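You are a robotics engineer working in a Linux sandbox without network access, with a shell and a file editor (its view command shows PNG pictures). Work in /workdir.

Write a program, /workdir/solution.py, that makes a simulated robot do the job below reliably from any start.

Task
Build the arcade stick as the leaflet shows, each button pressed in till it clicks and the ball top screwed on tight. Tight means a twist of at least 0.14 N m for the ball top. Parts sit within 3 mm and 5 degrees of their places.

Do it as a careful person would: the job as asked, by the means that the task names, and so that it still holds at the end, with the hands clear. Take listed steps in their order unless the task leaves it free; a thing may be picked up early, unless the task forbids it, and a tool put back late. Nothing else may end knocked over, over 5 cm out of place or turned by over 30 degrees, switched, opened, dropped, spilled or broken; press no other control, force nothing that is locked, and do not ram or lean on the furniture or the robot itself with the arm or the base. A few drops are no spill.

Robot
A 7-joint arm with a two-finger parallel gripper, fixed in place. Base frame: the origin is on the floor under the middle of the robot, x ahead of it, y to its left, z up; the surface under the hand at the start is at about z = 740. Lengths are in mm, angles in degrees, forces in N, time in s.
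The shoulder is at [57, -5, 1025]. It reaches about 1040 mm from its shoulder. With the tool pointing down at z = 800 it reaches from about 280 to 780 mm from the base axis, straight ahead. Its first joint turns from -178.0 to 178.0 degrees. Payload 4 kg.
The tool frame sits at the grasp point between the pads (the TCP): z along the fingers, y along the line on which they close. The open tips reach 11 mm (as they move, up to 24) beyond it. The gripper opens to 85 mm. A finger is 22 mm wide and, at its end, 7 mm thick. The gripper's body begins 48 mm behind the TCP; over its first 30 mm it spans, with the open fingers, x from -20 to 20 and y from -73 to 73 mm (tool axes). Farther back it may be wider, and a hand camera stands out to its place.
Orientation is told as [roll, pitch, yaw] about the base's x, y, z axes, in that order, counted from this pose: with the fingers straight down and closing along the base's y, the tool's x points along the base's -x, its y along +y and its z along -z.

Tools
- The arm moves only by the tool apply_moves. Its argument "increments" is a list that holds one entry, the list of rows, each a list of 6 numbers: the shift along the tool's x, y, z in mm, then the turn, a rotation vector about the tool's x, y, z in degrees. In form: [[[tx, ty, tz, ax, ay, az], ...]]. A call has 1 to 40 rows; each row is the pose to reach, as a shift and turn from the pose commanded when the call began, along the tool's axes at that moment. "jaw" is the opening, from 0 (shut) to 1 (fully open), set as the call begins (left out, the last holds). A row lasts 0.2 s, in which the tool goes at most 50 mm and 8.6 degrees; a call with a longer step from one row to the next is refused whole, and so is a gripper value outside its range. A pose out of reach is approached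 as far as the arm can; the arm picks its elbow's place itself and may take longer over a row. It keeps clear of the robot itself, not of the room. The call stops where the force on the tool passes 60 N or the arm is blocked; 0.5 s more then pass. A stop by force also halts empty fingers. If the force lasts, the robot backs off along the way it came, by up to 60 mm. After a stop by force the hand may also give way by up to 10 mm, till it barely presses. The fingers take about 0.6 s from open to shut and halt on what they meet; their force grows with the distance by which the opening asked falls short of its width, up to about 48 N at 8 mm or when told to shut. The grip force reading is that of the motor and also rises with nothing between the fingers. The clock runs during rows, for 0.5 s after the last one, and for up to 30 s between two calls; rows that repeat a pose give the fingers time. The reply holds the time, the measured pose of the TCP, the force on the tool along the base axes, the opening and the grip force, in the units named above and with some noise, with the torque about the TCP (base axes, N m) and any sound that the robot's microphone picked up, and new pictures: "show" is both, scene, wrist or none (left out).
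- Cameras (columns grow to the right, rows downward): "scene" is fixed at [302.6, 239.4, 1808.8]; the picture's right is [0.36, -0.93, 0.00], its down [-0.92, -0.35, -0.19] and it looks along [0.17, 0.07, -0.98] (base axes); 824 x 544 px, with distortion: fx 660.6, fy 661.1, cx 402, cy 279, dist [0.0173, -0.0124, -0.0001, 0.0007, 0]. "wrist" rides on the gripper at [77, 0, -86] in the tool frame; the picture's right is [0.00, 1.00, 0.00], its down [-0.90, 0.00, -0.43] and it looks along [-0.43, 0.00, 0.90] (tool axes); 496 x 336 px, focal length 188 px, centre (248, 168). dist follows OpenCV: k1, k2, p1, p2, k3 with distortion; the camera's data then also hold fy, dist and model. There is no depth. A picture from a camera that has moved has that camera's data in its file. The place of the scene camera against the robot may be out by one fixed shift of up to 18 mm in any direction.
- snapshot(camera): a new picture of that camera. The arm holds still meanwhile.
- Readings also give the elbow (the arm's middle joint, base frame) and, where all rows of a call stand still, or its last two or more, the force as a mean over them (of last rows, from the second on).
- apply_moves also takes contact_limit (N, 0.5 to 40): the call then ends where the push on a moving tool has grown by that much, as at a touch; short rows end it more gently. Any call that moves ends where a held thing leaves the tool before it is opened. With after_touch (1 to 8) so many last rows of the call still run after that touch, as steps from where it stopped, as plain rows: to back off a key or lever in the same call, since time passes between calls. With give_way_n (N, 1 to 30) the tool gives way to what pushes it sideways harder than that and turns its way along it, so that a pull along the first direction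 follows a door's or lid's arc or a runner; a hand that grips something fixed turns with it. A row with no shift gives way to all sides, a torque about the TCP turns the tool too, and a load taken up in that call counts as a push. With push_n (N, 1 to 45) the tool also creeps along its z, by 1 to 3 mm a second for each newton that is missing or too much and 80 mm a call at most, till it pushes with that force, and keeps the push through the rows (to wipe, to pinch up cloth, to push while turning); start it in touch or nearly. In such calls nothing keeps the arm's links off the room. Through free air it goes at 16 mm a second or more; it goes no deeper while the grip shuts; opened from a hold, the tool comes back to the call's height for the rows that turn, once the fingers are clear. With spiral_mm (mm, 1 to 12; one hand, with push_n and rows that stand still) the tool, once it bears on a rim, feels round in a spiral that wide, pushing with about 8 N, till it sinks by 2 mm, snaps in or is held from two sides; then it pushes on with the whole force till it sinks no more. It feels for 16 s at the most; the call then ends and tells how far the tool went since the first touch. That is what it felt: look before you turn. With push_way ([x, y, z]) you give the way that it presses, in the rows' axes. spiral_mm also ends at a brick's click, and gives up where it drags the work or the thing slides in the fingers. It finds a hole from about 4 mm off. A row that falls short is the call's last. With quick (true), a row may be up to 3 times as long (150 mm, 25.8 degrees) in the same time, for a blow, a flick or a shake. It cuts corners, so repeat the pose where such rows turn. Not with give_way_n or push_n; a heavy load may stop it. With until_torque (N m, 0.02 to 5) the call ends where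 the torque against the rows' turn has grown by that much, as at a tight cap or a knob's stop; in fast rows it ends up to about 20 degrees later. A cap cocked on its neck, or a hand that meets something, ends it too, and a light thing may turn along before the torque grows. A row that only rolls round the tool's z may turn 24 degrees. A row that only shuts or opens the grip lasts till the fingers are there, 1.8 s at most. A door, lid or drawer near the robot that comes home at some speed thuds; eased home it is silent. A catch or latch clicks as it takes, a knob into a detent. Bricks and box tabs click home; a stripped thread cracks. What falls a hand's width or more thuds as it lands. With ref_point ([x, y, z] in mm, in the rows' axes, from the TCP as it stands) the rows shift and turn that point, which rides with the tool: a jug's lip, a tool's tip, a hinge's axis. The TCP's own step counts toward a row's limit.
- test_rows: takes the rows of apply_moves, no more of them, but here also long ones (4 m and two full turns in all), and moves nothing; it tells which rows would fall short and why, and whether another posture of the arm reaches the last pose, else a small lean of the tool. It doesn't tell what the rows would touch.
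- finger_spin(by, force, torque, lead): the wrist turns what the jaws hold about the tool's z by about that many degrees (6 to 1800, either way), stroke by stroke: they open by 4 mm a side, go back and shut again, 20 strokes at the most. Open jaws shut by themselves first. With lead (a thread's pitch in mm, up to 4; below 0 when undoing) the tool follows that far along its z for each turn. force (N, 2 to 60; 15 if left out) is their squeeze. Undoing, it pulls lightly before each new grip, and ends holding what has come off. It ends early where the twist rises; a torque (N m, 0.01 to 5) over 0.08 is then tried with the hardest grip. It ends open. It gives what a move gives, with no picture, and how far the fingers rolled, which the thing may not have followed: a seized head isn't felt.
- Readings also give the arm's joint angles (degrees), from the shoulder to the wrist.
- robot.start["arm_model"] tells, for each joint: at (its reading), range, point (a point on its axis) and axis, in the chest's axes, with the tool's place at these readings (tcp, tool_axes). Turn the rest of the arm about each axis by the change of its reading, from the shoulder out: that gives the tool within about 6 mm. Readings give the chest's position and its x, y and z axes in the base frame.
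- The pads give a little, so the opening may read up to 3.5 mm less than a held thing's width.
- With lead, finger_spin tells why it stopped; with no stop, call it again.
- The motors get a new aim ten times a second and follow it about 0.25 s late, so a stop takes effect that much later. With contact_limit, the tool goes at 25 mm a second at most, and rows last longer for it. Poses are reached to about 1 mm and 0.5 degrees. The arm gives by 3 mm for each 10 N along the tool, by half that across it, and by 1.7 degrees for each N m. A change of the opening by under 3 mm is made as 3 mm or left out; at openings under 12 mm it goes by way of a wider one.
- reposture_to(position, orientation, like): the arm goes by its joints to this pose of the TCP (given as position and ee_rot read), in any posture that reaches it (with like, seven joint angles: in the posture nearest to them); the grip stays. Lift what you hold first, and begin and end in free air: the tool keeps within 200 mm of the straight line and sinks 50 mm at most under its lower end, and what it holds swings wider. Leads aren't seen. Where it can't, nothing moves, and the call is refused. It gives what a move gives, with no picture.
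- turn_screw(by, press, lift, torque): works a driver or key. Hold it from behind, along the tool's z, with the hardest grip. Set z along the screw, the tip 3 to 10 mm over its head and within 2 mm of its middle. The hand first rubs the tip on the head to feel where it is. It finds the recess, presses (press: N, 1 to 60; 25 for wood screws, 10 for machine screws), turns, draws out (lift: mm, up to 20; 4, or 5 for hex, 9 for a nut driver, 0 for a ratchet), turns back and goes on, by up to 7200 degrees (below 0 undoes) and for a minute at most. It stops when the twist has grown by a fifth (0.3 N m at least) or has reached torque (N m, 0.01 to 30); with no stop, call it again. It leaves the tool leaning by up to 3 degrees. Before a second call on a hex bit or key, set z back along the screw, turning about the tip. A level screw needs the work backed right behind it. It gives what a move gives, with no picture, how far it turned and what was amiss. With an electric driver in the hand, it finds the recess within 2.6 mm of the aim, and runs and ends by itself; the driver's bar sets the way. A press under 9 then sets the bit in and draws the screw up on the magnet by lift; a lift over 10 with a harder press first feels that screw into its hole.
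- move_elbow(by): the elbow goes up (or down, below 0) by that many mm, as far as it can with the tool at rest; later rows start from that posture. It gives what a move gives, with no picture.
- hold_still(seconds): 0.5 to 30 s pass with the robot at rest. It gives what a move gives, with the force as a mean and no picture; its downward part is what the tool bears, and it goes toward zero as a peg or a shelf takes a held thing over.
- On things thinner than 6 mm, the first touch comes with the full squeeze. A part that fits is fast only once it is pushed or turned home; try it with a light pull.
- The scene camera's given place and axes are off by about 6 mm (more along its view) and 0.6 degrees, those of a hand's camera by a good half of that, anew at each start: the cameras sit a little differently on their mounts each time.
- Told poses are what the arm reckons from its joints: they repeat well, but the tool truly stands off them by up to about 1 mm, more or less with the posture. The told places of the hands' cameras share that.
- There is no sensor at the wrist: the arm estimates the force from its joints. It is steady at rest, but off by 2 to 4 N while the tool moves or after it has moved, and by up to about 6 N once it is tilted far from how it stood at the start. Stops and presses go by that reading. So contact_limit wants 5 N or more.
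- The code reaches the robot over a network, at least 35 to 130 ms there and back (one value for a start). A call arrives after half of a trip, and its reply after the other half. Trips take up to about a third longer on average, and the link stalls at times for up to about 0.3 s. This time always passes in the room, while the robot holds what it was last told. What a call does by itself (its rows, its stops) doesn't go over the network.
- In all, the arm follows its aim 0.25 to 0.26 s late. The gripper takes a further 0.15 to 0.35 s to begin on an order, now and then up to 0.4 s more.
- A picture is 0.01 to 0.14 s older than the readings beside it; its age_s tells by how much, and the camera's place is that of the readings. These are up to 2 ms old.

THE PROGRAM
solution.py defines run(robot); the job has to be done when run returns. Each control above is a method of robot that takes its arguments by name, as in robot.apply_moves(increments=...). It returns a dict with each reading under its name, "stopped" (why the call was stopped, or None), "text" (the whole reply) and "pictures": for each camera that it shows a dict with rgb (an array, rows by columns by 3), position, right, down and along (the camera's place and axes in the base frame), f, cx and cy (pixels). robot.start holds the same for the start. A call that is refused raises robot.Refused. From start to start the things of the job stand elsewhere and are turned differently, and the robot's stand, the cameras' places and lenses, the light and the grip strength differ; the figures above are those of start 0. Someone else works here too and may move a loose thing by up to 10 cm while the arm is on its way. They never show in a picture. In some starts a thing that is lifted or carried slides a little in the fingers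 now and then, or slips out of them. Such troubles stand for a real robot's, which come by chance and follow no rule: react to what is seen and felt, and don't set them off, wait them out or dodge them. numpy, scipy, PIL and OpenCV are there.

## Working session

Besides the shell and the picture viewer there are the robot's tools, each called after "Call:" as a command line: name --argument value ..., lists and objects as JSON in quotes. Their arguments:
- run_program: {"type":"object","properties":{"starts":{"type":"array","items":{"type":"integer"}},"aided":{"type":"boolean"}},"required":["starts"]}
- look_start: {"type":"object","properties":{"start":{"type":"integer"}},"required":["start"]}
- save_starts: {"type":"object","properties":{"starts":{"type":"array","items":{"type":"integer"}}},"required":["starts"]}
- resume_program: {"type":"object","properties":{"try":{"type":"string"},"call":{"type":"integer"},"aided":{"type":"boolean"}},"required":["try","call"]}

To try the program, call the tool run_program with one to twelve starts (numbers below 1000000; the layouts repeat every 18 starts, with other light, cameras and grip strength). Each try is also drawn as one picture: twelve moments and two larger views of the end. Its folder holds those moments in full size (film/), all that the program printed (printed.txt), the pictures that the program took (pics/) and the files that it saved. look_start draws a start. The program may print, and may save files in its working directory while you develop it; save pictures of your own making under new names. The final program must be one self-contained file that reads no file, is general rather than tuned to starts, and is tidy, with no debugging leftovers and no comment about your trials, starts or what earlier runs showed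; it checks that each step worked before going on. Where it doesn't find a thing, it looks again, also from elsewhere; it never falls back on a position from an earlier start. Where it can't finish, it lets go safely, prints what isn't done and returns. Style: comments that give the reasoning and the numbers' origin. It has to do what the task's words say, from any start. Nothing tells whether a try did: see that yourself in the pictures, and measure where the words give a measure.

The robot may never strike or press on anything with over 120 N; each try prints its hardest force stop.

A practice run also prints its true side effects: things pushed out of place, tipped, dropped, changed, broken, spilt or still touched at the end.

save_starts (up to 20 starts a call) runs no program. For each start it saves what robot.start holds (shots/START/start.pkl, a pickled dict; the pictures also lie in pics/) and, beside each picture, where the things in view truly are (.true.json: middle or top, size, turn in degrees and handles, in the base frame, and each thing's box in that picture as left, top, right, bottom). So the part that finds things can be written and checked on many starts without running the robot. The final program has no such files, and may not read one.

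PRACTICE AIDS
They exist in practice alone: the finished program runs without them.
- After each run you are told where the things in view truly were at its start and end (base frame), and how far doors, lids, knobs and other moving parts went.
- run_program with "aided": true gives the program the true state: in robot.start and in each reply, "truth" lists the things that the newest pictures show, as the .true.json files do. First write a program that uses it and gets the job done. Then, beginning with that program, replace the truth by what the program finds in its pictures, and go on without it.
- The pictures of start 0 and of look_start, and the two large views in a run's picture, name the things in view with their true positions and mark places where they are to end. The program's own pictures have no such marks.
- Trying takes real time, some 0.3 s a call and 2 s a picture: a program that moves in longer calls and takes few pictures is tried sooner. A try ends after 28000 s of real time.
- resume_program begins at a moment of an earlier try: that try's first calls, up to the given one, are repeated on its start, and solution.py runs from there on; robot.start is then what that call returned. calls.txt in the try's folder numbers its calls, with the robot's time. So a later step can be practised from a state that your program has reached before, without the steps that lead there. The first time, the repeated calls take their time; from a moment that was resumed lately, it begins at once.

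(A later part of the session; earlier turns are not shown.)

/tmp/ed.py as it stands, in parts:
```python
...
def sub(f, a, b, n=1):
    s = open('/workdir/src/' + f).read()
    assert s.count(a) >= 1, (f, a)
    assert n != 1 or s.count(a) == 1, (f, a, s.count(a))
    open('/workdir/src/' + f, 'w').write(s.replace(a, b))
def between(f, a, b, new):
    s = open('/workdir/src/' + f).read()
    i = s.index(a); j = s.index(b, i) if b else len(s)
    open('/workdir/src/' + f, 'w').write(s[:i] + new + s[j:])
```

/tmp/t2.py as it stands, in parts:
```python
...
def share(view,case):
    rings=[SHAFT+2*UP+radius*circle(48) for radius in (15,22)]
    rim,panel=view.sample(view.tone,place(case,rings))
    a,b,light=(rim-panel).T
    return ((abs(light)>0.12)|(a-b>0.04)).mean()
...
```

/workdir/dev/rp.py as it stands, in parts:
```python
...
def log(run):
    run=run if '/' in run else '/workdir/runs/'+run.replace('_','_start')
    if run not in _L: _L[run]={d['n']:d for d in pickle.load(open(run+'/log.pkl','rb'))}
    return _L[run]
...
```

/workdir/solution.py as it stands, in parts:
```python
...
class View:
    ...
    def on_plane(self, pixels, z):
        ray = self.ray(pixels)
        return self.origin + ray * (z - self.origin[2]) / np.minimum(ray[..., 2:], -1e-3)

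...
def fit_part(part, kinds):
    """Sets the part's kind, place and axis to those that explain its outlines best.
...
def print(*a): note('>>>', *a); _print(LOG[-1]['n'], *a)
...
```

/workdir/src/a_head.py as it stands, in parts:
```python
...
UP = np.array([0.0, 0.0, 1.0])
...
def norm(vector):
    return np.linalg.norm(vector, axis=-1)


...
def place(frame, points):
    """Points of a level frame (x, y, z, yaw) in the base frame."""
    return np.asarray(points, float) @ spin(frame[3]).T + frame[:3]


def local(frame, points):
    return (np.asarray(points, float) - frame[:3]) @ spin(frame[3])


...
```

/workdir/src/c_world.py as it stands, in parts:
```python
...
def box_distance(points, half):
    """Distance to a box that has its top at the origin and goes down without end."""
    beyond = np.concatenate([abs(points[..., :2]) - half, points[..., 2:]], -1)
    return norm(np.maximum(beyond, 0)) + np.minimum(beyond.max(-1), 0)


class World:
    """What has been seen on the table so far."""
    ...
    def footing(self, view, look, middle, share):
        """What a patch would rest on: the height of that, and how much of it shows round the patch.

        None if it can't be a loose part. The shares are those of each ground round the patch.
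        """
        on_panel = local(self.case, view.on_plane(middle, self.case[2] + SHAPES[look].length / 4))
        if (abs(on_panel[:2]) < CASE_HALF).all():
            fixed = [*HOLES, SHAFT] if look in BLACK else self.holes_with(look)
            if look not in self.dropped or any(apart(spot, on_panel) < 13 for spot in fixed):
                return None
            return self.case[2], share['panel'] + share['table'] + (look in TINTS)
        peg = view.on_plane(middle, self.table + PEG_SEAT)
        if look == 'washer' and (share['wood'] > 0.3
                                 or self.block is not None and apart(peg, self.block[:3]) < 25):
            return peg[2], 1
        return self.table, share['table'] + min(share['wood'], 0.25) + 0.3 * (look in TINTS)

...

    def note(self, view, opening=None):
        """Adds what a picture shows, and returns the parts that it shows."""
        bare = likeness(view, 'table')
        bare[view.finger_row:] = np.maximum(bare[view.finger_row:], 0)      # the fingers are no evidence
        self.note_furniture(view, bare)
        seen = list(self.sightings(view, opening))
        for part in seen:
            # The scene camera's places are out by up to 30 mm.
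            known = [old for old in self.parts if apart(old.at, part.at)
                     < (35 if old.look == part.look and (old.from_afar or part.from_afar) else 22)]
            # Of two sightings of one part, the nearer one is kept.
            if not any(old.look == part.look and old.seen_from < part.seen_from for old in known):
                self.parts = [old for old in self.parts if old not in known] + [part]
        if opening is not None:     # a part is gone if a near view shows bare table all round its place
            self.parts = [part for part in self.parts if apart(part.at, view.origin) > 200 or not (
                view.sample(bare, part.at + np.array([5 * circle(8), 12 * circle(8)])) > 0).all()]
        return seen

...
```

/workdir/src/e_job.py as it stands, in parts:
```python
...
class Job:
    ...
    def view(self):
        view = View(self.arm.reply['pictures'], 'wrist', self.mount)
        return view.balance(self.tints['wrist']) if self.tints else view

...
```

Call:
run_program --starts '[238,239,240,241,242,243,244,245]' --aided true

```text
start 238: the program ran to its end; ended at 1104 s after 407 calls; force stops 0; side effects: none; picture: runs/047_start238/film.png
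truly, at the start (base frame, mm): arcade stick case middle [502.0, 389.0, 784.0], turned -45.0 degrees; shaft sleeve middle [140.0, 570.0, 753.0], turned 105.0 degrees; dust washer middle [318.0, 615.0, 762.0], turned -45.0 degrees; red button middle [598.0, 187.0, 752.0], turned -36.0 degrees; yellow button middle [668.0, 237.0, 752.0], turned -28.0 degrees; green button middle [819.0, 186.0, 752.0], turned 74.0 degrees; blue button middle [358.0, 328.0, 752.0], turned -163.0 degrees; green button middle [796.0, 125.0, 752.0], turned -147.0 degrees; blue button middle [601.0, 77.0, 752.0], turned 134.0 degrees; red button middle [753.0, 33.0, 752.0], turned -127.0 degrees; yellow button middle [680.0, 136.0, 752.0], turned 8.0 degrees; white button middle [638.0, 483.0, 752.0], turned 45.0 degrees; white button middle [442.0, 624.0, 752.0], turned -81.0 degrees; white button middle [198.0, 593.0, 752.0], turned -144.0 degrees; ball top middle [314.0, 535.0, 757.0], turned -48.0 degrees
truly, at the end (base frame, mm): arcade stick case middle [502.0, 389.0, 784.0], turned -45.0 degrees; shaft sleeve middle [428.0, 446.0, 805.0], turned 82.0 degrees; dust washer middle [428.0, 445.0, 793.0], turned -67.0 degrees; red button middle [496.0, 401.0, 787.0], turned 3.0 degrees; yellow button middle [532.0, 384.0, 787.0], turned -39.0 degrees; green button middle [559.0, 357.0, 787.0], turned 47.0 degrees; blue button middle [582.0, 326.0, 787.0], turned 87.0 degrees; green button middle [467.0, 371.0, 787.0], turned -111.0 degrees; blue button middle [503.0, 355.0, 787.0], turned 179.0 degrees; red button middle [529.0, 328.0, 787.0], turned 175.0 degrees; yellow button middle [552.0, 297.0, 787.0], turned 81.0 degrees; white button middle [571.0, 422.0, 787.0], turned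 40.0 degrees; white button middle [597.0, 396.0, 787.0], turned -142.0 degrees; white button middle [624.0, 369.0, 787.0], turned 130.0 degrees; ball top middle [428.0, 446.0, 836.0], turned -159.0 degrees; leaflet middle [711.0, 623.0, 873.0], turned -42.0 degrees
133 button 7 (blue): INJECTED drop move
183 button 9 (blue): INJECTED drop move
184 button 9 (blue): the arm was stopped: stopped in row 2: the held thing left the tool; the commanded pose is now the measured one
266 the sleeve: INJECTED drop move
308 the ball top: INJECTED drop hole
358 the ball top: the ball part does not go in
407 The arcade stick is built.

start 239: the program ran to its end; ended at 980 s after 338 calls; force stops 0; side effects: none; picture: runs/047_start239/film.png
truly, at the start (base frame, mm): arcade stick case middle [409.0, 369.0, 784.0], turned 139.0 degrees; shaft sleeve middle [296.0, 701.0, 753.0], turned 143.0 degrees; dust washer middle [283.0, 651.0, 762.0], turned -45.0 degrees; red button middle [669.0, 199.0, 752.0], turned 134.0 degrees; yellow button middle [616.0, 411.0, 752.0], turned -91.0 degrees; green button middle [538.0, 516.0, 752.0], turned 60.0 degrees; blue button middle [790.0, 363.0, 752.0], turned 160.0 degrees; green button middle [857.0, 192.0, 752.0], turned -80.0 degrees; blue button middle [592.0, 238.0, 752.0], turned 66.0 degrees; red button middle [555.0, 185.0, 752.0], turned 116.0 degrees; yellow button middle [615.0, 158.0, 752.0], turned 153.0 degrees; white button middle [268.0, 826.0, 752.0], turned 126.0 degrees; white button middle [156.0, 640.0, 752.0], turned -60.0 degrees; white button middle [197.0, 583.0, 752.0], turned 166.0 degrees; ball top middle [291.0, 556.0, 757.0], turned -46.0 degrees
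truly, at the end (base frame, mm): arcade stick case middle [408.0, 369.0, 784.0], turned 139.0 degrees; shaft sleeve middle [486.0, 317.0, 805.0], turned 97.0 degrees; dust washer middle [485.0, 317.0, 793.0], turned -76.0 degrees; red button middle [377.0, 429.0, 787.0], turned -145.0 degrees; yellow button middle [378.0, 372.0, 787.0], turned -113.0 degrees; green button middle [349.0, 398.0, 787.0], turned 131.0 degrees; blue button middle [406.0, 404.0, 787.0], turned 151.0 degrees; green button middle [443.0, 390.0, 787.0], turned -18.0 degrees; blue button middle [325.0, 427.0, 787.0], turned 147.0 degrees; red button middle [415.0, 358.0, 787.0], turned 146.0 degrees; yellow button middle [353.0, 459.0, 787.0], turned -132.0 degrees; white button middle [285.0, 382.0, 787.0], turned -170.0 degrees; white button middle [314.0, 357.0, 787.0], turned -29.0 degrees; white button middle [342.0, 332.0, 787.0], turned 134.0 degrees; ball top middle [485.0, 317.0, 836.0], turned -40.0 degrees; peg block middle [282.0, 650.0, 752.0], turned -45.0 degrees
86 button 4 (red): the fingers missed the red part
242 the sleeve: INJECTED drop move
338 The arcade stick is built.

start 240: the program ran to its end; ended at 1184 s after 437 calls; force stops 0; side effects: as button on the floor; picture: runs/047_start240/film.png
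truly, at the start (base frame, mm): arcade stick case middle [546.0, 337.0, 784.0], turned 31.0 degrees; shaft sleeve middle [171.0, 512.0, 753.0], turned 98.0 degrees; dust washer middle [352.0, 539.0, 762.0], turned -51.0 degrees; red button middle [788.0, 336.0, 752.0], turned -27.0 degrees; yellow button middle [741.0, 195.0, 752.0], turned 128.0 degrees; green button middle [822.0, 220.0, 752.0], turned 70.0 degrees; blue button middle [704.0, 105.0, 752.0], turned -56.0 degrees; green button middle [555.0, 91.0, 752.0], turned 124.0 degrees; blue button middle [773.0, 140.0, 752.0], turned -41.0 degrees; red button middle [625.0, 144.0, 752.0], turned 83.0 degrees; yellow button middle [763.0, 59.0, 752.0], turned 72.0 degrees; white button middle [392.0, 656.0, 752.0], turned -70.0 degrees; white button middle [535.0, 572.0, 752.0], turned -74.0 degrees; white button middle [251.0, 423.0, 752.0], turned 16.0 degrees; ball top middle [196.0, 565.0, 757.0], turned -143.0 degrees
truly, at the end (base frame, mm): arcade stick case middle [546.0, 337.0, 784.0], turned 31.0 degrees; shaft sleeve middle [171.0, 512.0, 753.0], turned 98.0 degrees; dust washer middle [352.0, 539.0, 762.0], turned -51.0 degrees; yellow button middle [741.0, 195.0, 752.0], turned 128.0 degrees; green button middle [822.0, 220.0, 752.0], turned 70.0 degrees; blue button middle [704.0, 105.0, 752.0], turned -56.0 degrees; green button middle [555.0, 91.0, 752.0], turned 124.0 degrees; blue button middle [773.0, 140.0, 752.0], turned -41.0 degrees; red button middle [625.0, 144.0, 752.0], turned 83.0 degrees; yellow button middle [763.0, 59.0, 752.0], turned 72.0 degrees; white button middle [563.0, 431.0, 787.0], turned -89.0 degrees; white button middle [530.0, 411.0, 787.0], turned -90.0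 degrees; ball top middle [196.0, 565.0, 757.0], turned -143.0 degrees; leaflet middle [782.0, 573.0, 873.0], turned -39.0 degrees; peg block middle [352.0, 539.0, 752.0], turned -51.0 degrees
33 button 2 (white): INJECTED drop lean
87 button 3 (white): the white part is no longer where it was
127 button 3 (white): no white part is to be seen
154 button 3 (white): the white part is no longer where it was
164 button 3 (white): the white part is no longer where it was
331 button 3 (white): no white part is to be seen
353 button 3 (white): the white part is no longer where it was
368 button 3 (white): the fingers missed the white part
435 button 3 (white): no white part is to be seen
435 Stopped: button 3 (white) failed 8 times.
437 Not done: button 3 (white), button 4 (red), button 5 (yellow), button 6 (green), button 7 (blue), button 8 (green), button 9 (blue), button 10 (red), button 11 (yellow), the sleeve, the washer, the ball top.

start 241: the program ran to its end; ended at 1010 s after 388 calls; force stops 0; side effects: none; picture: runs/047_start241/film.png
truly, at the start (base frame, mm): arcade stick case middle [396.0, 354.0, 784.0], turned -45.0 degrees; shaft sleeve middle [547.0, 393.0, 753.0], turned -120.0 degrees; dust washer middle [245.0, 643.0, 762.0], turned -49.0 degrees; red button middle [630.0, 202.0, 752.0], turned 74.0 degrees; yellow button middle [561.0, 90.0, 752.0], turned -5.0 degrees; green button middle [324.0, 195.0, 752.0], turned 130.0 degrees; blue button middle [457.0, 97.0, 752.0], turned 65.0 degrees; green button middle [220.0, 303.0, 752.0], turned 98.0 degrees; blue button middle [504.0, 186.0, 752.0], turned -138.0 degrees; red button middle [367.0, 146.0, 752.0], turned -29.0 degrees; yellow button middle [652.0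, 389.0, 752.0], turned 106.0 degrees; white button middle [168.0, 462.0, 752.0], turned -53.0 degrees; white button middle [102.0, 450.0, 752.0], turned -12.0 degrees; white button middle [467.0, 564.0, 752.0], turned 139.0 degrees; ball top middle [46.0, 535.0, 757.0], turned 134.0 degrees; peg block middle [245.0, 643.0, 752.0], turned -49.0 degrees
truly, at the end (base frame, mm): arcade stick case middle [396.0, 353.0, 784.0], turned -45.0 degrees; shaft sleeve middle [322.0, 410.0, 805.0], turned -105.0 degrees; dust washer middle [323.0, 410.0, 793.0], turned -70.0 degrees; red button middle [423.0, 292.0, 787.0], turned 55.0 degrees; yellow button middle [446.0, 261.0, 787.0], turned -178.0 degrees; green button middle [453.0, 322.0, 787.0], turned 79.0 degrees; blue button middle [397.0, 319.0, 787.0], turned 67.0 degrees; green button middle [360.0, 335.0, 787.0], turned 84.0 degrees; blue button middle [476.0, 291.0, 787.0], turned -146.0 degrees; red button middle [390.0, 365.0, 787.0], turned 1.0 degrees; yellow button middle [426.0, 349.0, 787.0], turned 109.0 degrees; white button middle [491.0, 360.0, 787.0], turned -146.0 degrees; white button middle [518.0, 333.0, 787.0], turned -85.0 degrees; white button middle [464.0, 387.0, 787.0], turned 128.0 degrees; ball top middle [322.0, 410.0, 836.0], turned 9.0 degrees; leaflet middle [701.0, 549.0, 873.0], turned -47.0 degrees
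197 button 11 (yellow): INJECTED drop move
286 the ball top: INJECTED drop move
388 The arcade stick is built.

start 242: the program ran to its end; ended at 1129 s after 427 calls; force stops 0; side effects: none; picture: runs/047_start242/film.png
truly, at the start (base frame, mm): arcade stick case middle [480.0, -80.0, 784.0], turned -90.0 degrees; shaft sleeve middle [596.0, 129.0, 753.0], turned 23.0 degrees; dust washer middle [473.0, 187.0, 762.0], turned -79.0 degrees; red button middle [556.0, -388.0, 752.0], turned -153.0 degrees; yellow button middle [394.0, -386.0, 752.0], turned -160.0 degrees; green button middle [330.0, -417.0, 752.0], turned 160.0 degrees; blue button middle [357.0, -502.0, 752.0], turned 114.0 degrees; green button middle [474.0, -295.0, 752.0], turned -71.0 degrees; blue button middle [482.0, -472.0, 752.0], turned 37.0 degrees; red button middle [624.0, -149.0, 752.0], turned -104.0 degrees; yellow button middle [335.0, -188.0, 752.0], turned 107.0 degrees; white button middle [649.0, -50.0, 752.0], turned -19.0 degrees; white button middle [688.0, 195.0, 752.0], turned -60.0 degrees; white button middle [351.0, 252.0, 752.0], turned 104.0 degrees; ball top middle [325.0, 137.0, 757.0], turned -101.0 degrees; peg block middle [473.0, 187.0, 752.0], turned -79.0 degrees
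truly, at the end (base frame, mm): arcade stick case middle [480.0, -80.0, 784.0], turned -90.0 degrees; shaft sleeve middle [469.0, 12.0, 805.0], turned 1.0 degrees; dust washer middle [469.0, 12.0, 793.0], turned -111.0 degrees; red button middle [456.0, -143.0, 787.0], turned -176.0 degrees; yellow button middle [450.0, -181.0, 787.0], turned 171.0 degrees; green button middle [442.0, -68.0, 787.0], turned -157.0 degrees; blue button middle [456.0, -105.0, 787.0], turned 127.0 degrees; green button middle [498.0, -143.0, 787.0], turned -104.0 degrees; blue button middle [492.0, -181.0, 787.0], turned 8.0 degrees; red button middle [484.0, -68.0, 787.0], turned -104.0 degrees; yellow button middle [498.0, -105.0, 787.0], turned 57.0 degrees; white button middle [552.0, -105.0, 787.0], turned -28.0 degrees; white button middle [552.0, -143.0, 787.0], turned 115.0 degrees; white button middle [552.0, -181.0, 787.0], turned 4.0 degrees; ball top middle [468.0, 12.0, 836.0], turned 84.0 degrees; peg block middle [473.0, 187.0, 752.0], turned -79.0 degrees
39 button 2 (white): INJECTED drop move
136 button 5 (yellow): the fingers missed the yellow part
254 button 11 (yellow): INJECTED drop move
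317 the washer: INJECTED drop move
360 the ball top: INJECTED drop move
427 The arcade stick is built.

start 243: the program ran to its end; ended at 958 s after 404 calls; force stops 1, the hardest at 60 N; side effects: none; picture: runs/047_start243/film.png
truly, at the start (base frame, mm): arcade stick case middle [436.0, 380.0, 784.0], turned 53.0 degrees; shaft sleeve middle [208.0, 577.0, 753.0], turned -70.0 degrees; dust washer middle [212.0, 690.0, 762.0], turned -34.0 degrees; red button middle [611.0, 320.0, 752.0], turned 139.0 degrees; yellow button middle [722.0, 241.0, 752.0], turned 62.0 degrees; green button middle [637.0, 58.0, 752.0], turned -115.0 degrees; blue button middle [531.0, 159.0, 752.0], turned -48.0 degrees; green button middle [568.0, 215.0, 752.0], turned -59.0 degrees; blue button middle [473.0, 191.0, 752.0], turned -135.0 degrees; red button middle [644.0, 203.0, 752.0], turned 134.0 degrees; yellow button middle [584.0, 139.0, 752.0], turned 127.0 degrees; white button middle [368.0, 537.0, 752.0], turned -99.0 degrees; white button middle [84.0, 599.0, 752.0], turned 136.0 degrees; white button middle [435.0, 720.0, 752.0], turned 166.0 degrees; ball top middle [65.0, 671.0, 757.0], turned -130.0 degrees; peg block middle [212.0, 690.0, 752.0], turned -34.0 degrees
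truly, at the end (base frame, mm): arcade stick case middle [436.0, 380.0, 784.0], turned 53.0 degrees; shaft sleeve middle [390.0, 299.0, 805.0], turned -99.0 degrees; dust washer middle [223.0, 660.0, 753.0], turned -40.0 degrees; red button middle [426.0, 373.0, 787.0], turned 155.0 degrees; yellow button middle [521.0, 443.0, 787.0], turned 58.0 degrees; green button middle [459.0, 348.0, 787.0], turned -117.0 degrees; blue button middle [470.0, 386.0, 787.0], turned 39.0 degrees; green button middle [459.0, 441.0, 787.0], turned -36.0 degrees; blue button middle [487.0, 468.0, 787.0], turned -63.0 degrees; red button middle [493.0, 416.0, 787.0], turned 129.0 degrees; yellow button middle [437.0, 411.0, 787.0], turned -95.0 degrees; white button middle [393.0, 443.0, 787.0], turned -174.0 degrees; white button middle [439.0, 504.0, 787.0], turned 108.0 degrees; white button middle [416.0, 473.0, 787.0], turned 112.0 degrees; ball top middle [65.0, 671.0, 757.0], turned -130.0 degrees; leaflet middle [728.0, 598.0, 873.0], turned -37.0 degrees
34 button 2 (white): the fingers missed the white part
125 button 5 (yellow): INJECTED drop move
132 button 5 (yellow): the button does not go down into its hole
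172 button 5 (yellow): there is no way to set the part down
315 the sleeve: INJECTED drop lean
338 the washer: INJECTED drop lean
348 the washer: the fingers met something on the way down to the washer part
360 the washer: the fingers missed the washer part
370 the washer: the fingers met something on the way down to the washer part
378 the washer: the washer part has moved
386 the washer: the washer part has moved
394 the washer: the washer part has moved
402 the washer: the washer part has moved
402 Stopped: the washer failed 8 times.
404 Not done: the washer, the ball top.

start 244: the program ran to its end; ended at 1169 s after 440 calls; force stops 0; side effects: none; picture: runs/047_start244/film.png
truly, at the start (base frame, mm): arcade stick case middle [474.0, 456.0, 784.0], turned -166.0 degrees; shaft sleeve middle [145.0, 691.0, 753.0], turned 61.0 degrees; dust washer middle [369.0, 740.0, 762.0], turned -49.0 degrees; red button middle [862.0, 285.0, 752.0], turned -69.0 degrees; yellow button middle [771.0, 161.0, 752.0], turned 176.0 degrees; green button middle [769.0, 471.0, 752.0], turned 40.0 degrees; blue button middle [711.0, 76.0, 752.0], turned 46.0 degrees; green button middle [791.0, 363.0, 752.0], turned -5.0 degrees; blue button middle [571.0, 227.0, 752.0], turned 50.0 degrees; red button middle [652.0, 123.0, 752.0], turned 2.0 degrees; yellow button middle [685.0, 373.0, 752.0], turned -159.0 degrees; white button middle [248.0, 667.0, 752.0], turned 43.0 degrees; white button middle [161.0, 774.0, 752.0], turned -99.0 degrees; white button middle [314.0, 595.0, 752.0], turned 92.0 degrees; ball top middle [236.0, 518.0, 757.0], turned -163.0 degrees
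truly, at the end (base frame, mm): arcade stick case middle [474.0, 456.0, 784.0], turned -166.0 degrees; dust washer middle [560.0, 490.0, 793.0], turned -71.0 degrees; red button middle [407.0, 464.0, 787.0], turned -73.0 degrees; yellow button middle [369.0, 460.0, 787.0], turned 95.0 degrees; green button middle [418.0, 423.0, 787.0], turned 75.0 degrees; blue button middle [444.0, 473.0, 787.0], turned 114.0 degrees; green button middle [477.0, 496.0, 787.0], turned 164.0 degrees; blue button middle [379.0, 420.0, 787.0], turned 63.0 degrees; red button middle [487.0, 455.0, 787.0], turned 36.0 degrees; yellow button middle [455.0, 433.0, 787.0], turned -111.0 degrees; white button middle [431.0, 371.0, 787.0], turned 7.0 degrees; white button middle [394.0, 362.0, 787.0], turned -167.0 degrees; white button middle [468.0, 380.0, 787.0], turned 65.0 degrees; ball top middle [561.0, 490.0, 836.0], turned -138.0 degrees; peg block middle [369.0, 740.0, 752.0], turned -49.0 degrees; leaflet middle [753.0, 709.0, 873.0], turned -44.0 degrees
159 button 8 (green): INJECTED drop move
258 button 11 (yellow): INJECTED drop lean
324 the sleeve: INJECTED drop move
366 the ball top: INJECTED drop hole
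440 The arcade stick is built.

start 245: the program ran to its end; ended at 960 s after 341 calls; force stops 0; side effects: none; picture: runs/047_start245/film.png
truly, at the start (base frame, mm): arcade stick case middle [360.0, 389.0, 784.0], turned -45.0 degrees; shaft sleeve middle [232.0, 518.0, 753.0], turned -111.0 degrees; dust washer middle [217.0, 685.0, 762.0], turned -6.0 degrees; red button middle [532.0, 192.0, 752.0], turned 74.0 degrees; yellow button middle [597.0, 315.0, 752.0], turned -82.0 degrees; green button middle [648.0, 11.0, 752.0], turned 164.0 degrees; blue button middle [691.0, 168.0, 752.0], turned -7.0 degrees; green button middle [472.0, 107.0, 752.0], turned 23.0 degrees; blue button middle [348.0, 187.0, 752.0], turned -20.0 degrees; red button middle [598.0, 59.0, 752.0], turned -6.0 degrees; yellow button middle [641.0, 243.0, 752.0], turned -164.0 degrees; white button middle [272.0, 255.0, 752.0], turned 83.0 degrees; white button middle [44.0, 657.0, 752.0], turned -52.0 degrees; white button middle [135.0, 560.0, 752.0], turned -175.0 degrees; ball top middle [129.0, 765.0, 756.0], turned 31.0 degrees; peg block middle [217.0, 685.0, 752.0], turned -6.0 degrees
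truly, at the end (base frame, mm): arcade stick case middle [360.0, 386.0, 784.0], turned -45.0 degrees; dust washer middle [287.0, 443.0, 793.0], turned -17.0 degrees; red button middle [355.0, 397.0, 787.0], turned 106.0 degrees; yellow button middle [390.0, 380.0, 787.0], turned -107.0 degrees; green button middle [325.0, 367.0, 787.0], turned -136.0 degrees; blue button middle [361.0, 351.0, 787.0], turned -16.0 degrees; green button middle [417.0, 353.0, 787.0], turned -7.0 degrees; blue button middle [440.0, 322.0, 787.0], turned 33.0 degrees; red button middle [387.0, 324.0, 787.0], turned 157.0 degrees; yellow button middle [410.0, 293.0, 787.0], turned -105.0 degrees; white button middle [429.0, 418.0, 787.0], turned 75.0 degrees; white button middle [482.0, 364.0, 787.0], turned -37.0 degrees; white button middle [456.0, 391.0, 787.0], turned 88.0 degrees; ball top middle [287.0, 443.0, 836.0], turned 10.0 degrees; leaflet middle [579.0, 583.0, 873.0], turned -42.0 degrees; peg block middle [217.0, 685.0, 752.0], turned -6.0 degrees
59 button 3 (white): INJECTED drop move
161 button 7 (blue): INJECTED drop move
341 The arcade stick is built.
```

```bash
cd /workdir && awk '/button 5 \(yellow\): INJECTED/{f=1} /the sleeve: INJ/{f=0} f' runs/047_start243/log.txt | cut -c1-175 | head -95 | grep -v "look_at/travel"; echo; awk '/the washer: INJECTED/{f=1} f' runs/047_start243/log.txt | grep -v "look_at/travel\|at_shaft\|slide_down\|TRACK\|SHAFT" | cut -c1-175 | head -48;  ./py /tmp/s1.py 047_243 338 380 223,660,753 washer 12
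```

```text
>>> button 5 (yellow): INJECTED drop move
  126 304.8 recover/rise/go [421.6, 392.0, 883.9] F [-0.6, 0.2, -0.9] w 0.0 q [-15, 82, 11, 60, -4]  
SHOWS_BUTTON True (4, 'yellow')
  128 307.3 mount_button/press/travel [436.4, 410.5, 849.0] F [0.1, 0.8, -1.7] w 85.2 q [-13, 78, 10, 58, -8]  
  129 309.5 mount_button/press/stay [436.6, 410.4, 848.8] F [0.2, 0.4, -1.8] w 0.0 q [-13, 78, 11, 58, -8]  
  130 311.1 mount_button/press/feel/go [436.7, 410.9, 842.2] F [-0.5, 1.2, -0.4] w 0.0 q [-13, 79, 11, 57, -8] stopped in row 5: the force on the tool changed by as much as wa
  131 328.3 mount_button/press/push/stay [434.2, 412.3, 842.1] F [0.5, 0.6, 5.7] w 0.0 q [-12, 79, 11, 56, -8]  {'the tool went since the first touch': [-2.5, 0.8, 0.1]}
  132 332.1 mount_button/press/push/stay [435.2, 410.0, 842.1] F [0.4, 0.3, 0.9] w 0.0 q [-12, 80, 11, 56, -8] stopped in row 4: the force on the tool passed its limit at 60 N
>>> button 5 (yellow): the button does not go down into its hole
  133 333.1 recover/rise/go [434.6, 409.7, 882.8] F [1.0, 0.7, -2.0] w 0.0 q [-13, 78, 10, 61, -8]  
FIT_PART yellow [438.7 410.8 811.2] [0. 0. 1.] views 1 misfit 0.46 lead 0.16 TRUE yellow button d=[ -1.7  -2.8 -10.2] tilt 127 yaw 179.0
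FIT_PART yellow [437.3 409.3 802.3] [0.2 0.3 0.9] views 2 misfit 0.63 lead 0.05 TRUE yellow button d=[-0.3 -1.3 -1.3] tilt 127 yaw 179.0
FIT_PART yellow [436.9 409.2 801.8] [0.1 0.3 0.9] views 3 misfit 0.63 lead 0.13 TRUE yellow button d=[ 0.1 -1.2 -0.8] tilt 127 yaw 179.0
FIT_PART yellow [437.6 409.  803.5] [0.2 0.1 1. ] views 4 misfit 0.68 lead 0.12 TRUE yellow button d=[-0.6 -1.  -2.5] tilt 127 yaw 179.0
  138 347.6 set_aside/grip/close_on/travel [440.3, 410.6, 866.5] F [0.5, -0.2, -2.3] w 70.5 q [-10, 63, 5, 77, -19]  
LOOK_AGAIN yellow [438.5 410.1 803.5] TRUE yellow button d=[-1.5 -2.1 -2.5] tilt 127 yaw 179.0
  139 349.1 set_aside/grip/close_on/go [440.8, 411.4, 856.0] F [-0.4, 0.5, -0.7] w 47.1 q [-10, 63, 5, 75, -20]  
  140 352.1 grip/close_on/feel/go [441.2, 411.7, 821.4] F [0.3, -0.1, -0.9] w 47.1 q [-10, 65, 5, 71, -20]  
  141 354.3 set_aside/grip/close_on/stay [441.3, 411.6, 821.5] F [0.3, -0.1, -0.8] w 33.6 q [-10, 65, 5, 71, -20]  
  142 355.1 set_aside/grip/rise/go [441.0, 411.2, 841.7] F [-0.3, 0.0, -2.0] w 33.6 q [-10, 64, 5, 74, -20]  
GRIP yellow r 558 [-17.   -2.9  -9.6]
  143 358.1 fetch/set_aside/put_down/travel [249.1, 478.7, 802.5] F [-0.1, -0.4, -2.0] w 33.6 q [-15, 94, 16, 42, -19]  
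  144 360.9 set_aside/put_down/feel/go [249.6, 478.4, 779.1] F [-0.1, 0.3, -0.5] w 33.6 q [-14, 94, 16, 39, -20] stopped in row 11: the force on the tool changed by as much as
  145 362.0 set_aside/put_down/feel/go [249.6, 478.5, 779.1] F [-0.1, 0.8, -0.9] w 33.6 q [-14, 94, 16, 39, -20] stopped in row 3: the force on the tool changed by as much as 
  146 363.8 put_down/let_go/open/stay [249.6, 478.5, 779.1] F [0.0, 0.8, -0.9] w 44.1 q [-14, 94, 16, 39, -20]  
  147 364.8 put_down/let_go/rise/go [249.3, 478.4, 809.5] F [0.3, 0.0, -2.6] w 44.1 q [-15, 94, 16, 43, -19]  
FIT_PART yellow [243.2 494.4 745.5] [ 0.  0. -1.] views 1 misfit 0.23 lead 0.23 TRUE yellow button d=[-0.2 -0.4  6.5] tilt 180 yaw -159.0
FIT_PART yellow [243.3 494.6 745.5] [ 0. -0. -1.] views 2 misfit 0.36 lead 0.22 TRUE yellow button d=[-0.3 -0.6  6.5] tilt 180 yaw -159.0
  150 376.9 set_aside/grip/close_on/travel [229.7, 505.1, 817.7] F [1.3, 0.9, -1.6] w 70.5 q [24, 60, 18, 84, -120]  
  151 378.3 set_aside/grip/close_on/travel [229.9, 504.8, 818.2] F [1.0, 1.0, -1.6] w 70.5 q [26, 59, 17, 85, -127]  
LOOK_AGAIN yellow [242.3 494.6 745.5] TRUE yellow button d=[ 0.7 -0.6  6.5] tilt 180 yaw -159.0
  152 379.8 set_aside/grip/close_on/go [229.5, 504.6, 808.4] F [0.9, 0.3, -1.5] w 47.1 q [26, 60, 17, 84, -128]  
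  153 382.8 grip/close_on/feel/go [228.7, 504.3, 773.3] F [1.8, 0.3, -1.6] w 47.1 q [26, 59, 16, 82, -129]  
  154 384.8 set_aside/grip/close_on/stay [228.7, 504.1, 773.3] F [1.8, 0.2, -1.7] w 29.1 q [26, 59, 16, 82, -129]  
  155 385.6 set_aside/grip/rise/go [229.1, 503.8, 793.0] F [2.1, 0.3, -2.8] w 29.1 q [26, 60, 16, 83, -128]  
GRIP yellow r 527 [-105.1   48.3  -13. ]
  156 386.8 fetch/set_aside/put_down/travel [229.1, 504.1, 793.0] F [2.4, 0.1, -2.0] w 29.1 q [18, 59, 23, 84, -132]  {'out of reach, approached as far as the arm can': 'row 1
  157 391.4 fetch/set_aside/put_down/travel [216.2, 479.6, 794.8] F [0.6, 0.9, -1.2] w 29.1 q [-11, 90, 58, 69, -17]  
  158 393.8 fetch/set_aside/put_down/travel [210.6, 469.8, 795.3] F [0.6, 0.2, -1.8] w 29.1 q [-19, 100, 70, 68, 28]  
  159 396.5 set_aside/put_down/feel/go [210.0, 469.7, 771.5] F [0.0, 0.3, -0.8] w 29.1 q [-18, 100, 72, 66, 25] stopped in row 10: the force on the tool changed by as much as 
  160 397.6 set_aside/put_down/feel/go [209.9, 469.6, 771.4] F [0.3, 0.4, -0.5] w 29.1 q [-18, 100, 72, 66, 25] stopped in row 3: the force on the tool changed by as much as w
  161 399.4 put_down/let_go/open/stay [210.1, 470.6, 771.2] F [0.4, 0.5, -1.2] w 39.6 q [-18, 100, 72, 66, 25]  
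  162 400.4 put_down/let_go/rise/go [210.1, 470.3, 801.8] F [1.2, 0.9, -2.1] w 39.6 q [-19, 100, 70, 68, 28]  
FIT_PART yellow [238.  476.1 756.7] [1.  0.  0.1] views 1 misfit 0.46 lead 0.09 TRUE yellow button d=[-6.  -0.1 -0.7] tilt 82 yaw 95.0
FIT_PART yellow [238.  476.4 756.7] [1.  0.  0.1] views 2 misfit 0.46 lead 0.39 TRUE yellow button d=[-6.  -0.4 -0.7] tilt 82 yaw 95.0
  166 410.1 set_aside/grip/close_on/travel [228.0, 498.1, 822.1] F [0.7, 0.2, -2.7] w 85.2 q [-10, 67, 20, 77, 26]  {'out of reach, approached as far as the arm can': 'row 1'}
  167 413.7 set_aside/grip/close_on/travel [244.9, 478.0, 818.7] F [0.3, -0.4, -2.1] w 70.5 q [0, 76, -19, 69, -38]  
  168 414.9 set_aside/grip/close_on/travel [245.7, 477.3, 818.2] F [-0.3, 0.8, -1.7] w 70.5 q [1, 76, -22, 70, -43]  
LOOK_AGAIN yellow [238.2 476.2 756.7] TRUE yellow button d=[-6.2 -0.2 -0.7] tilt 82 yaw 95.0
  169 416.4 set_aside/grip/close_on/go [246.3, 476.3, 808.4] F [0.2, 0.1, -1.0] w 47.1 q [0, 77, -22, 68, -42]  
  170 419.4 grip/close_on/feel/go [246.2, 476.8, 773.5] F [0.7, 0.4, -0.8] w 47.1 q [0, 78, -22, 64, -42]  
  171 421.4 set_aside/grip/close_on/stay [246.6, 476.8, 773.0] F [0.4, 0.3, -1.2] w 33.3 q [0, 77, -22, 64, -42]  
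  172 422.2 set_aside/grip/rise/go [245.9, 476.4, 793.3] F [-0.2, 0.4, -2.2] w 33.3 q [0, 77, -22, 66, -42]  
GRIP yellow r 508 [-66.9 -23.   -9.8]
>>> button 5 (yellow): there is no way to set the part down
  173 423.2 recover/rise/go [246.4, 476.3, 833.7] F [-0.1, 0.5, -2.7] w 33.3 q [0, 76, -21, 71, -44]  
  174 428.0 recover/put_down/travel [161.5, 508.0, 800.9] F [0.6, 0.6, -1.6] w 33.3 q [-44, 51, 0, 92, 93]  
  175 430.4 recover/put_down/travel [161.4, 508.1, 801.2] F [0.9, 0.6, -2.6] w 33.3 q [3, 52, -38, 99, 114]  {'out of reach, approached as far as the arm can': 'row 1'}
  176 432.2 recover/put_down/travel [145.5, 513.3, 794.3] F [0.8, 0.7, -2.4] w 33.3 q [-6, 46, -34, 102, 140]  
  177 435.1 recover/put_down/feel/go [144.8, 513.6, 769.5] F [2.1, 0.7, -1.5] w 33.3 q [-5, 45, -35, 102, 142] stopped in row 11: the force on the tool changed by as much as w
  178 436.2 recover/put_down/feel/go [144.9, 513.6, 769.5] F [2.2, 0.7, -1.8] w 33.3 q [-5, 45, -34, 101, 142] stopped in row 3: the force on the tool changed by as much as wa
  179 438.0 put_down/let_go/open/stay [144.9, 513.7, 769.5] F [2.1, 0.8, -2.0] w 43.2 q [-5, 45, -34, 101, 142]  
  180 439.0 put_down/let_go/rise/go [144.6, 513.5, 799.3] F [0.7, 1.2, -3.2] w 43.2 q [-5, 46, -34, 102, 140]  
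SHOWS_BUTTON False (4, 'yellow')
FIT_PART yellow [130.1 510.1 759.2] [0. 0. 1.] views 1 misfit 0.26 lead 0.36 TRUE yellow button d=[-0.1 -0.1 -7.2] tilt 0 yaw -59.0
  185 455.7 fetch/grip/close_on/travel [130.0, 509.4, 821.9] F [0.7, 0.3, -0.4] w 70.5 q [4, 90, -3, 49, 3]  
LOOK_AGAIN yellow [130.1 510.2 759.2] TRUE yellow button d=[-0.1 -0.2 -7.2] tilt 0 yaw -59.0
  186 457.2 fetch/grip/close_on/go [129.7, 509.8, 812.4] F [0.3, 0.2, -0.6] w 47.1 q [4, 90, -3, 48, 2]  
  187 460.2 grip/close_on/feel/go [129.9, 509.7, 777.4] F [1.0, -1.5, -0.2] w 47.1 q [3, 92, -3, 42, 2]  
  188 462.2 fetch/grip/close_on/stay [129.9, 509.9, 777.6] F [0.8, -1.4, 0.0] w 33.3 q [3, 92, -3, 42, 2]  
  189 463.0 fetch/grip/rise/go [130.0, 509.3, 797.6] F [0.0, -0.5, -1.7] w 33.3 q [3, 92, -3, 45, 2]  
GRIP yellow r 515 [-0.  0.  0.]
  190 466.4 mount_button/put_in/line_up/travel [419.1, 393.5, 842.8] F [0.1, -0.7, -1.8] w 33.3 q [13, 86, -11, 54, 6]  
TRACK_CASE [435.8 380.2 792.1  53.3] [-0.1  0.1  0.   0. ] [([436.0, 380.0, 784.0], 53.0)]
LINE_UP Held(kind='yellow', at=array([ 0.2,  0. , 18.4]), axis=array([ 0.,  0., -1.])) [-2.6  0.   0.3] HELD [419.3 393.7 824.4] TRUE yellow button d=[-0.3 -0.7 -6.4] tilt 0 y
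  191 468.3 mount_button/put_in/travel [436.7, 411.4, 836.3] F [-0.4, -0.4, -0.7] w 33.3 q [13, 80, -11, 56, 6]  
  192 470.1 mount_button/put_in/feel/go [436.5, 410.9, 819.7] F [-0.9, -0.6, -0.1] w 33.3 q [13, 81, -12, 54, 6]  
  193 471.7 mount_button/let_go/open/stay [436.4, 410.9, 820.0] F [-0.8, -0.7, -0.1] w 39.6 q [13, 81, -12, 54, 6]  
  194 472.7 mount_button/let_go/rise/go [436.5, 411.3, 850.0] F [0.6, -1.4, -0.7] w 39.6 q [13, 79, -11, 58, 5]  
  195 474.3 mount_button/press/travel [436.5, 411.5, 848.2] F [0.2, -1.3, 0.4] w 39.6 q [13, 79, -11, 58, 5]  
  196 476.1 mount_button/press/stay [436.5, 411.5, 848.3] F [-0.2, -1.0, -0.2] w 0.0 q [13, 79, -10, 58, 5]  

>>> the washer: INJECTED drop lean
  339 781.5 recover/rise/go [224.1, 660.3, 910.6] F [-0.3, -1.3, -2.1] w 0.0 q [3, 31, -3, 88, 0]  
WASHER_SHARE 0.12
FIT_PART washer [223.3 664.3 762.1] [0. 0. 1.] views 1 misfit 0.46 lead inf TRUE dust washer d=[-0.3 -4.3 -9.1] tilt 0 yaw -40.0
  346 802.4 fetch/grip/close_on/travel [222.7, 664.2, 826.5] F [0.2, 0.3, -1.4] w 70.5 q [12, 39, -12, 78, -40]  
LOOK_AGAIN washer [225.9 662.5 762.1] TRUE dust washer d=[-2.9 -2.5 -9.1] tilt 0 yaw -40.0
  347 803.9 fetch/grip/close_on/go [225.2, 662.7, 816.9] F [-1.0, 0.3, -1.0] w 50.4 q [12, 41, -12, 76, -40]  
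  348 806.9 grip/close_on/feel/go [225.0, 663.7, 785.4] F [0.0, -0.6, 4.0] w 50.4 q [12, 43, -12, 71, -40]  
>>> the washer: the fingers met something on the way down to the washer part
  349 807.9 recover/rise/go [225.4, 662.1, 821.4] F [1.0, -0.2, -0.3] w 50.4 q [12, 41, -11, 76, -40]  
WASHER_SHARE 0.21
FIT_PART washer [223.4 664.4 762.1] [0. 0. 1.] views 1 misfit 0.42 lead inf TRUE dust washer d=[-0.4 -4.4 -9.1] tilt 0 yaw -40.0
  356 828.3 fetch/grip/close_on/travel [223.0, 663.9, 825.7] F [1.0, -1.2, -2.1] w 70.5 q [-6, 39, 6, 77, 43]  
LOOK_AGAIN washer [219.9 664.  762.1] TRUE dust washer d=[ 3.1 -4.  -9.1] tilt 0 yaw -40.0
  357 829.8 fetch/grip/close_on/go [219.5, 664.1, 816.5] F [0.8, -0.4, -1.7] w 50.4 q [-7, 40, 6, 75, 43]  
  358 832.8 grip/close_on/feel/go [220.3, 664.3, 781.5] F [0.2, -0.6, -0.6] w 50.4 q [-6, 42, 6, 71, 42]  
  359 835.2 fetch/grip/close_on/stay [220.3, 664.3, 781.4] F [0.2, -0.8, -0.9] w 0.0 q [-6, 42, 6, 71, 42]  
  360 837.0 grip/close_on/open/stay [220.3, 664.2, 781.3] F [0.2, -0.6, -0.8] w 50.4 q [-6, 42, 6, 71, 42]  
>>> the washer: the fingers missed the washer part
  361 838.0 recover/rise/go [219.5, 664.4, 822.3] F [-0.7, -1.2, -1.2] w 50.4 q [-7, 40, 6, 76, 42]  
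WASHER_SHARE 0.15
FIT_PART washer [222.7 664.2 762.1] [0. 0. 1.] views 1 misfit 0.45 lead inf TRUE dust washer d=[ 0.3 -4.2 -9.1] tilt 0 yaw -40.0
  368 859.1 fetch/grip/close_on/travel [221.8, 663.8, 827.3] F [-0.1, -0.1, -1.6] w 69.9 q [17, 40, -16, 77, -69]  
LOOK_AGAIN washer [222.7 664.2 762.1] TRUE dust washer d=[ 0.3 -4.2 -9.1] tilt 0 yaw -40.0
  369 860.6 fetch/grip/close_on/go [221.8, 663.6, 817.2] F [0.0, -0.7, -1.0] w 51.3 q [17, 41, -16, 76, -69]  
  370 863.6 grip/close_on/feel/go [222.1, 664.9, 785.1] F [-0.4, -0.9, 3.1] w 51.3 q [16, 43, -16, 72, -68]  
>>> the washer: the fingers met something on the way down to the washer part
  371 864.8 recover/rise/go [222.1, 664.2, 823.0] F [0.7, 0.9, -1.1] w 51.3 q [16, 41, -16, 77, -69]  
WASHER_SHARE 0.08
FIT_PART washer [223.1 664.2 762.1] [0. 0. 1.] views 1 misfit 0.45 lead inf TRUE dust washer d=[-0.1 -4.2 -9.1] tilt 0 yaw -40.0
  378 884.4 fetch/grip/close_on/travel [223.5, 664.2, 827.0] F [0.3, 0.2, -0.8] w 70.5 q [-13, 39, 12, 77, 71]  
>>> the washer: the washer part has moved
  379 885.4 recover/rise/go [223.1, 664.0, 867.5] F [-0.3, -0.8, -1.9] w 70.5 q [-14, 36, 12, 82, 71]  
WASHER_SHARE 0.17
FIT_PART washer [222.9 664.1 762.1] [0. 0. 1.] views 1 misfit 0.44 lead inf TRUE dust washer d=[ 0.1 -4.1 -9.1] tilt 0 yaw -40.0
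  386 907.6 fetch/grip/close_on/travel [223.8, 664.3, 826.3] F [-0.5, 0.0, -2.5] w 69.9 q [-9, 39, 8, 77, 72]  
>>> the washer: the washer part has moved
  387 908.8 recover/rise/go [223.3, 664.3, 866.9] F [-0.4, -0.1, -0.9] w 69.9 q [-9, 36, 8, 82, 72]  
WASHER_SHARE 0.21
FIT_PART washer [222.9 664.1 762.1] [0. 0. 1.] views 1 misfit 0.48 lead inf TRUE dust washer d=[ 0.1 -4.1 -9.1] tilt 0 yaw -40.0
  394 931.0 fetch/grip/close_on/travel [222.3, 664.0, 828.6] F [-0.2, -0.1, -1.9] w 70.5 q [-3, 40, 3, 77, 74]  
>>> the washer: the washer part has moved
  395 932.1 recover/rise/go [221.9, 663.3, 868.3] F [0.0, 0.4, -1.6] w 70.5 q [-3, 36, 3, 82, 74]  
WASHER_SHARE 0.15
FIT_PART washer [222.6 664.1 762.1] [0. 0. 1.] views 1 misfit 0.43 lead inf TRUE dust washer d=[ 0.4 -4.1 -9.1] tilt 0 yaw -40.0
  402 952.6 fetch/grip/close_on/travel [223.6, 664.4, 826.6] F [0.0, -0.2, -0.7] w 70.5 q [0, 40, 0, 76, 75]  
>>> the washer: the washer part has moved
>>> Stopped: the washer failed 8 times.
```

View /tmp/m.png

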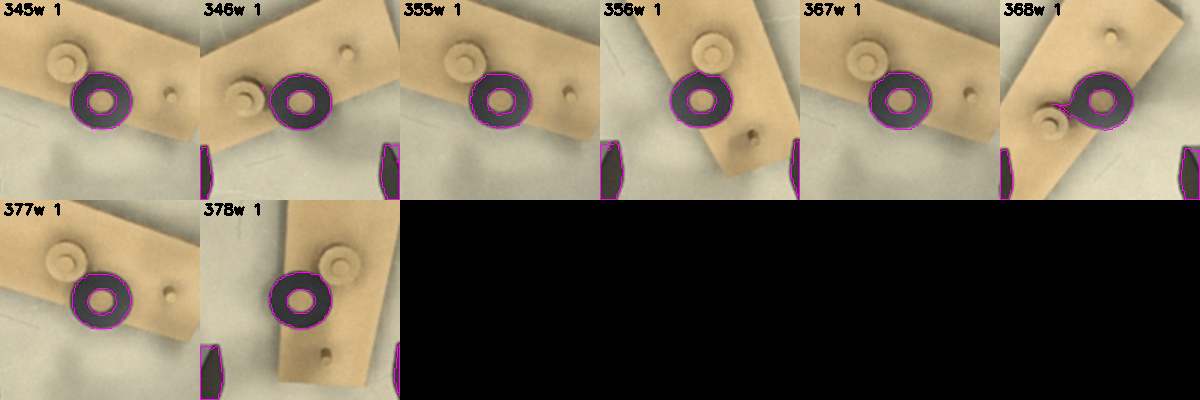

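```bash
cd /workdir && grep -n "PEG_SEAT\|self.block\|on_peg\|table + 12" src/*.py
```

```text
src/a_head.py:39:PEG_SEAT = 21.0         # the washer on the peg of its wooden block, over the table
src/b_see.py:340:    on_peg: bool = False
src/b_see.py:370:        return self.at[2] - self.floor < 4 and not self.on_peg
src/c_world.py:17:        self.block = None       # the wooden block on whose middle peg the washer lies
src/c_world.py:85:        if self.block is not None:
src/c_world.py:86:            gaps.append(box_distance(local(self.block, points), (90, 30)))
src/c_world.py:87:            posts += [(*place(self.block, (x, 0, 13)), 5) for x in (-60, 60)]
src/c_world.py:141:        peg = view.on_plane(middle, self.table + PEG_SEAT)
src/c_world.py:143:                                 or self.block is not None and apart(peg, self.block[:3]) < 25):
src/c_world.py:163:                on_peg = self.table + 10 < floor < self.case[2] - 10
src/c_world.py:165:                hollow = on_peg or mask[core[:, 1], core[:, 0]].mean() < 0.5
src/c_world.py:182:                               propped=floor > self.table or share['wood'] > 0.1, on_peg=on_peg,
src/c_world.py:202:            top = view.on_plane(pixels, self.table + 12)        # the block is 180 x 60 x 12
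src/c_world.py:205:                self.block = np.array([*middle, self.table + 12, yaw + 90 * (sides[1] > sides[0])])
src/c_world.py:230:        if self.block is not None:
src/c_world.py:231:            gaps.append(box_distance(local(self.block, spots), (90, 30)))
src/e_job.py:329:        ground, room = UP @ axes, part.at[2] - part.floor + 9 * part.on_peg - 2.5
```

```bash
cd /workdir && cat > /tmp/e7.py <<'EOF'
import sys; sys.path.insert(0,'/tmp')
from ed import *
sub('a_head.py', '''PEG_SEAT = 21.0         # the washer on the peg of its wooden block, over the table
''', '''
# The wooden block on whose middle peg the washer lies; heights over the table.
BLOCK_HALF, BLOCK_HEIGHT, PEG_SEAT = np.array([90.0, 30.0]), 12.0, 21.0
''')
sub('c_world.py', "self.block = None       # the wooden block on whose middle peg the washer lies", "self.block = None")
sub('c_world.py', '''            gaps.append(box_distance(local(self.block, points), (90, 30)))
            posts += [(*place(self.block, (x, 0, 13)), 5) for x in (-60, 60)]
''', '''            gaps.append(box_distance(local(self.block, points), BLOCK_HALF))
            pegs = (-60, 13, 5), (60, 13, 5), (0, 13, 5), (0, PEG_SEAT - BLOCK_HEIGHT, 11)
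            posts += [(*place(self.block, (x, 0, height)), radius) for x, height, radius in pegs]
''')
between('c_world.py', "        peg = view.on_plane(middle, self.table + PEG_SEAT)", "        return self.table, share['table']", '''        if look == 'washer' and look not in self.dropped and share['wood'] > 0.3:
            return self.table + PEG_SEAT, 1
        if look == 'washer' and self.block is not None:
            on_block = local(self.block, view.on_plane(middle, self.table + PEG_SEAT - 4))[:2]
            if (abs(on_block) < BLOCK_HALF).all():
                beside_peg = look in self.dropped and norm(on_block) > 15
                return self.table + (BLOCK_HEIGHT if beside_peg else PEG_SEAT), 1
''')
sub('c_world.py', "on_peg = self.table + 10 < floor < self.case[2] - 10", "on_peg = floor == self.table + PEG_SEAT")
between('c_world.py', "            top = view.on_plane(pixels, self.table + 12)", "    def note(self, view, opening=None):", '''            top = view.on_plane(pixels, self.table + BLOCK_HEIGHT)
            middle, sides, yaw = cv2.minAreaRect(np.float32(top[:, :2]))
            if (abs(np.sort(sides)[::-1] - 2 * BLOCK_HALF - 3) < 15).all():     # its walls add a little
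                self.block = np.array([*middle, top[0, 2], yaw + 90 * (sides[1] > sides[0])])

''')
sub('c_world.py', "box_distance(local(self.block, spots), (90, 30))", "box_distance(local(self.block, spots), BLOCK_HALF)")
sub('e_job.py', "        ground, room = UP @ axes, part.at[2] - part.floor + 9 * part.on_peg - 2.5\n",
 "        ground = UP @ axes\n        room = part.at[2] - part.floor + part.on_peg * (PEG_SEAT - BLOCK_HEIGHT) - 2.5\n")
EOF
python /tmp/e7.py; sh dev/mk.sh; awk 'length>105{print FILENAME": "FNR": "length}' solution.py; cat > /tmp/s6.py <<'EOF'
from rp import *
def go(run,a,b,kinds):
    L=log(run)
    for n,d in L.items():
      if a<=n<=b and 'state' in d and ('examine' in d['tag'] or 'close_on' in d['tag']) and 'washer' in d['tag']:
        for cam in d.get('pictures',{}):
            v=view(d,cam); s=d['state']; w=World(s['case']); w.leaflet=s['leaflet']; w.filled=s['filled']; w.block=s['block']; w.dropped=s['dropped']; w.wanted=set(kinds)
            T=[t['centre'] for t in d.get('truth') or [] if 'washer' in t['name']]
            for p in w.note(v,None if cam=='scene' else d['gripper_width']):
                m,l=fit_part(p,kinds); print(run,n,p.kind,p.at,T,'peg',p.on_peg,'flat',p.flat,round(m,2),w.block)
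go('047_243',300,370,['washer'])
go('047_242',300,370,['washer'])
go('047_245',0,999,['washer'])
EOF
./py /tmp/s6.py
```

```text
047_243 330 washer [211.5 691.  762.1] [[212.0, 690.0, 762.0]] peg True flat False 0.21 [212.3 692.1 752.1 145.9]
047_243 331 washer [211.7 690.9 762.1] [[212.0, 690.0, 762.0]] peg True flat False 0.2 [212.6 692.2 752.1 145.9]
047_243 345 washer [222.2 660.  753.1] [[223.0, 660.0, 753.0]] peg False flat True 0.38 [212.3 691.7 752.1 145.9]
047_243 346 washer [222.2 659.9 753.1] [[223.0, 660.0, 753.0]] peg False flat True 0.34 [212.6 691.1 752.1 145.9]
047_243 355 washer [222.1 660.1 753.1] [[223.0, 660.0, 753.0]] peg False flat True 0.33 [212.4 691.6 752.1 145.8]
047_243 356 washer [222.1 660.  753.1] [[223.0, 660.0, 753.0]] peg False flat True 0.34 [211.6 690.9 752.1 146.1]
047_243 367 washer [222.  659.9 753.1] [[223.0, 660.0, 753.0]] peg False flat True 0.38 [212.2 691.8 752.1 145.9]
047_243 368 washer [221.7 660.4 753.1] [[223.0, 660.0, 753.0]] peg False flat True 0.81 [212.3 690.1 752.1 145.8]
047_242 309 washer [473.7 186.7 760.5] [[473.0, 187.0, 762.0]] peg True flat False 0.17 [475.4 186.4 750.5 101. ]
047_242 310 washer [473.7 186.6 760.5] [[473.0, 187.0, 762.0]] peg True flat False 0.15 [475.5 186.1 750.5 101.6]
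047_242 321 washer [441.8  12.  791.5] [[441.0, 12.0, 793.0]] peg False flat True 0.51 [472.8 186.5 750.5 101.4]
047_242 322 washer [441.2  12.1 791.5] [[441.0, 12.0, 793.0]] peg False flat True 0.46 [473.3 182.5 750.5 101.5]
047_245 268 washer [217.3 685.2 761.4] [[217.0, 685.0, 762.0]] peg True flat False 0.19 [217.6 686.3 751.4 173.8]
047_245 269 washer [217.2 685.5 761.4] [[217.0, 685.0, 762.0]] peg True flat False 0.2 [217.5 686.6 751.4 173.9]
```

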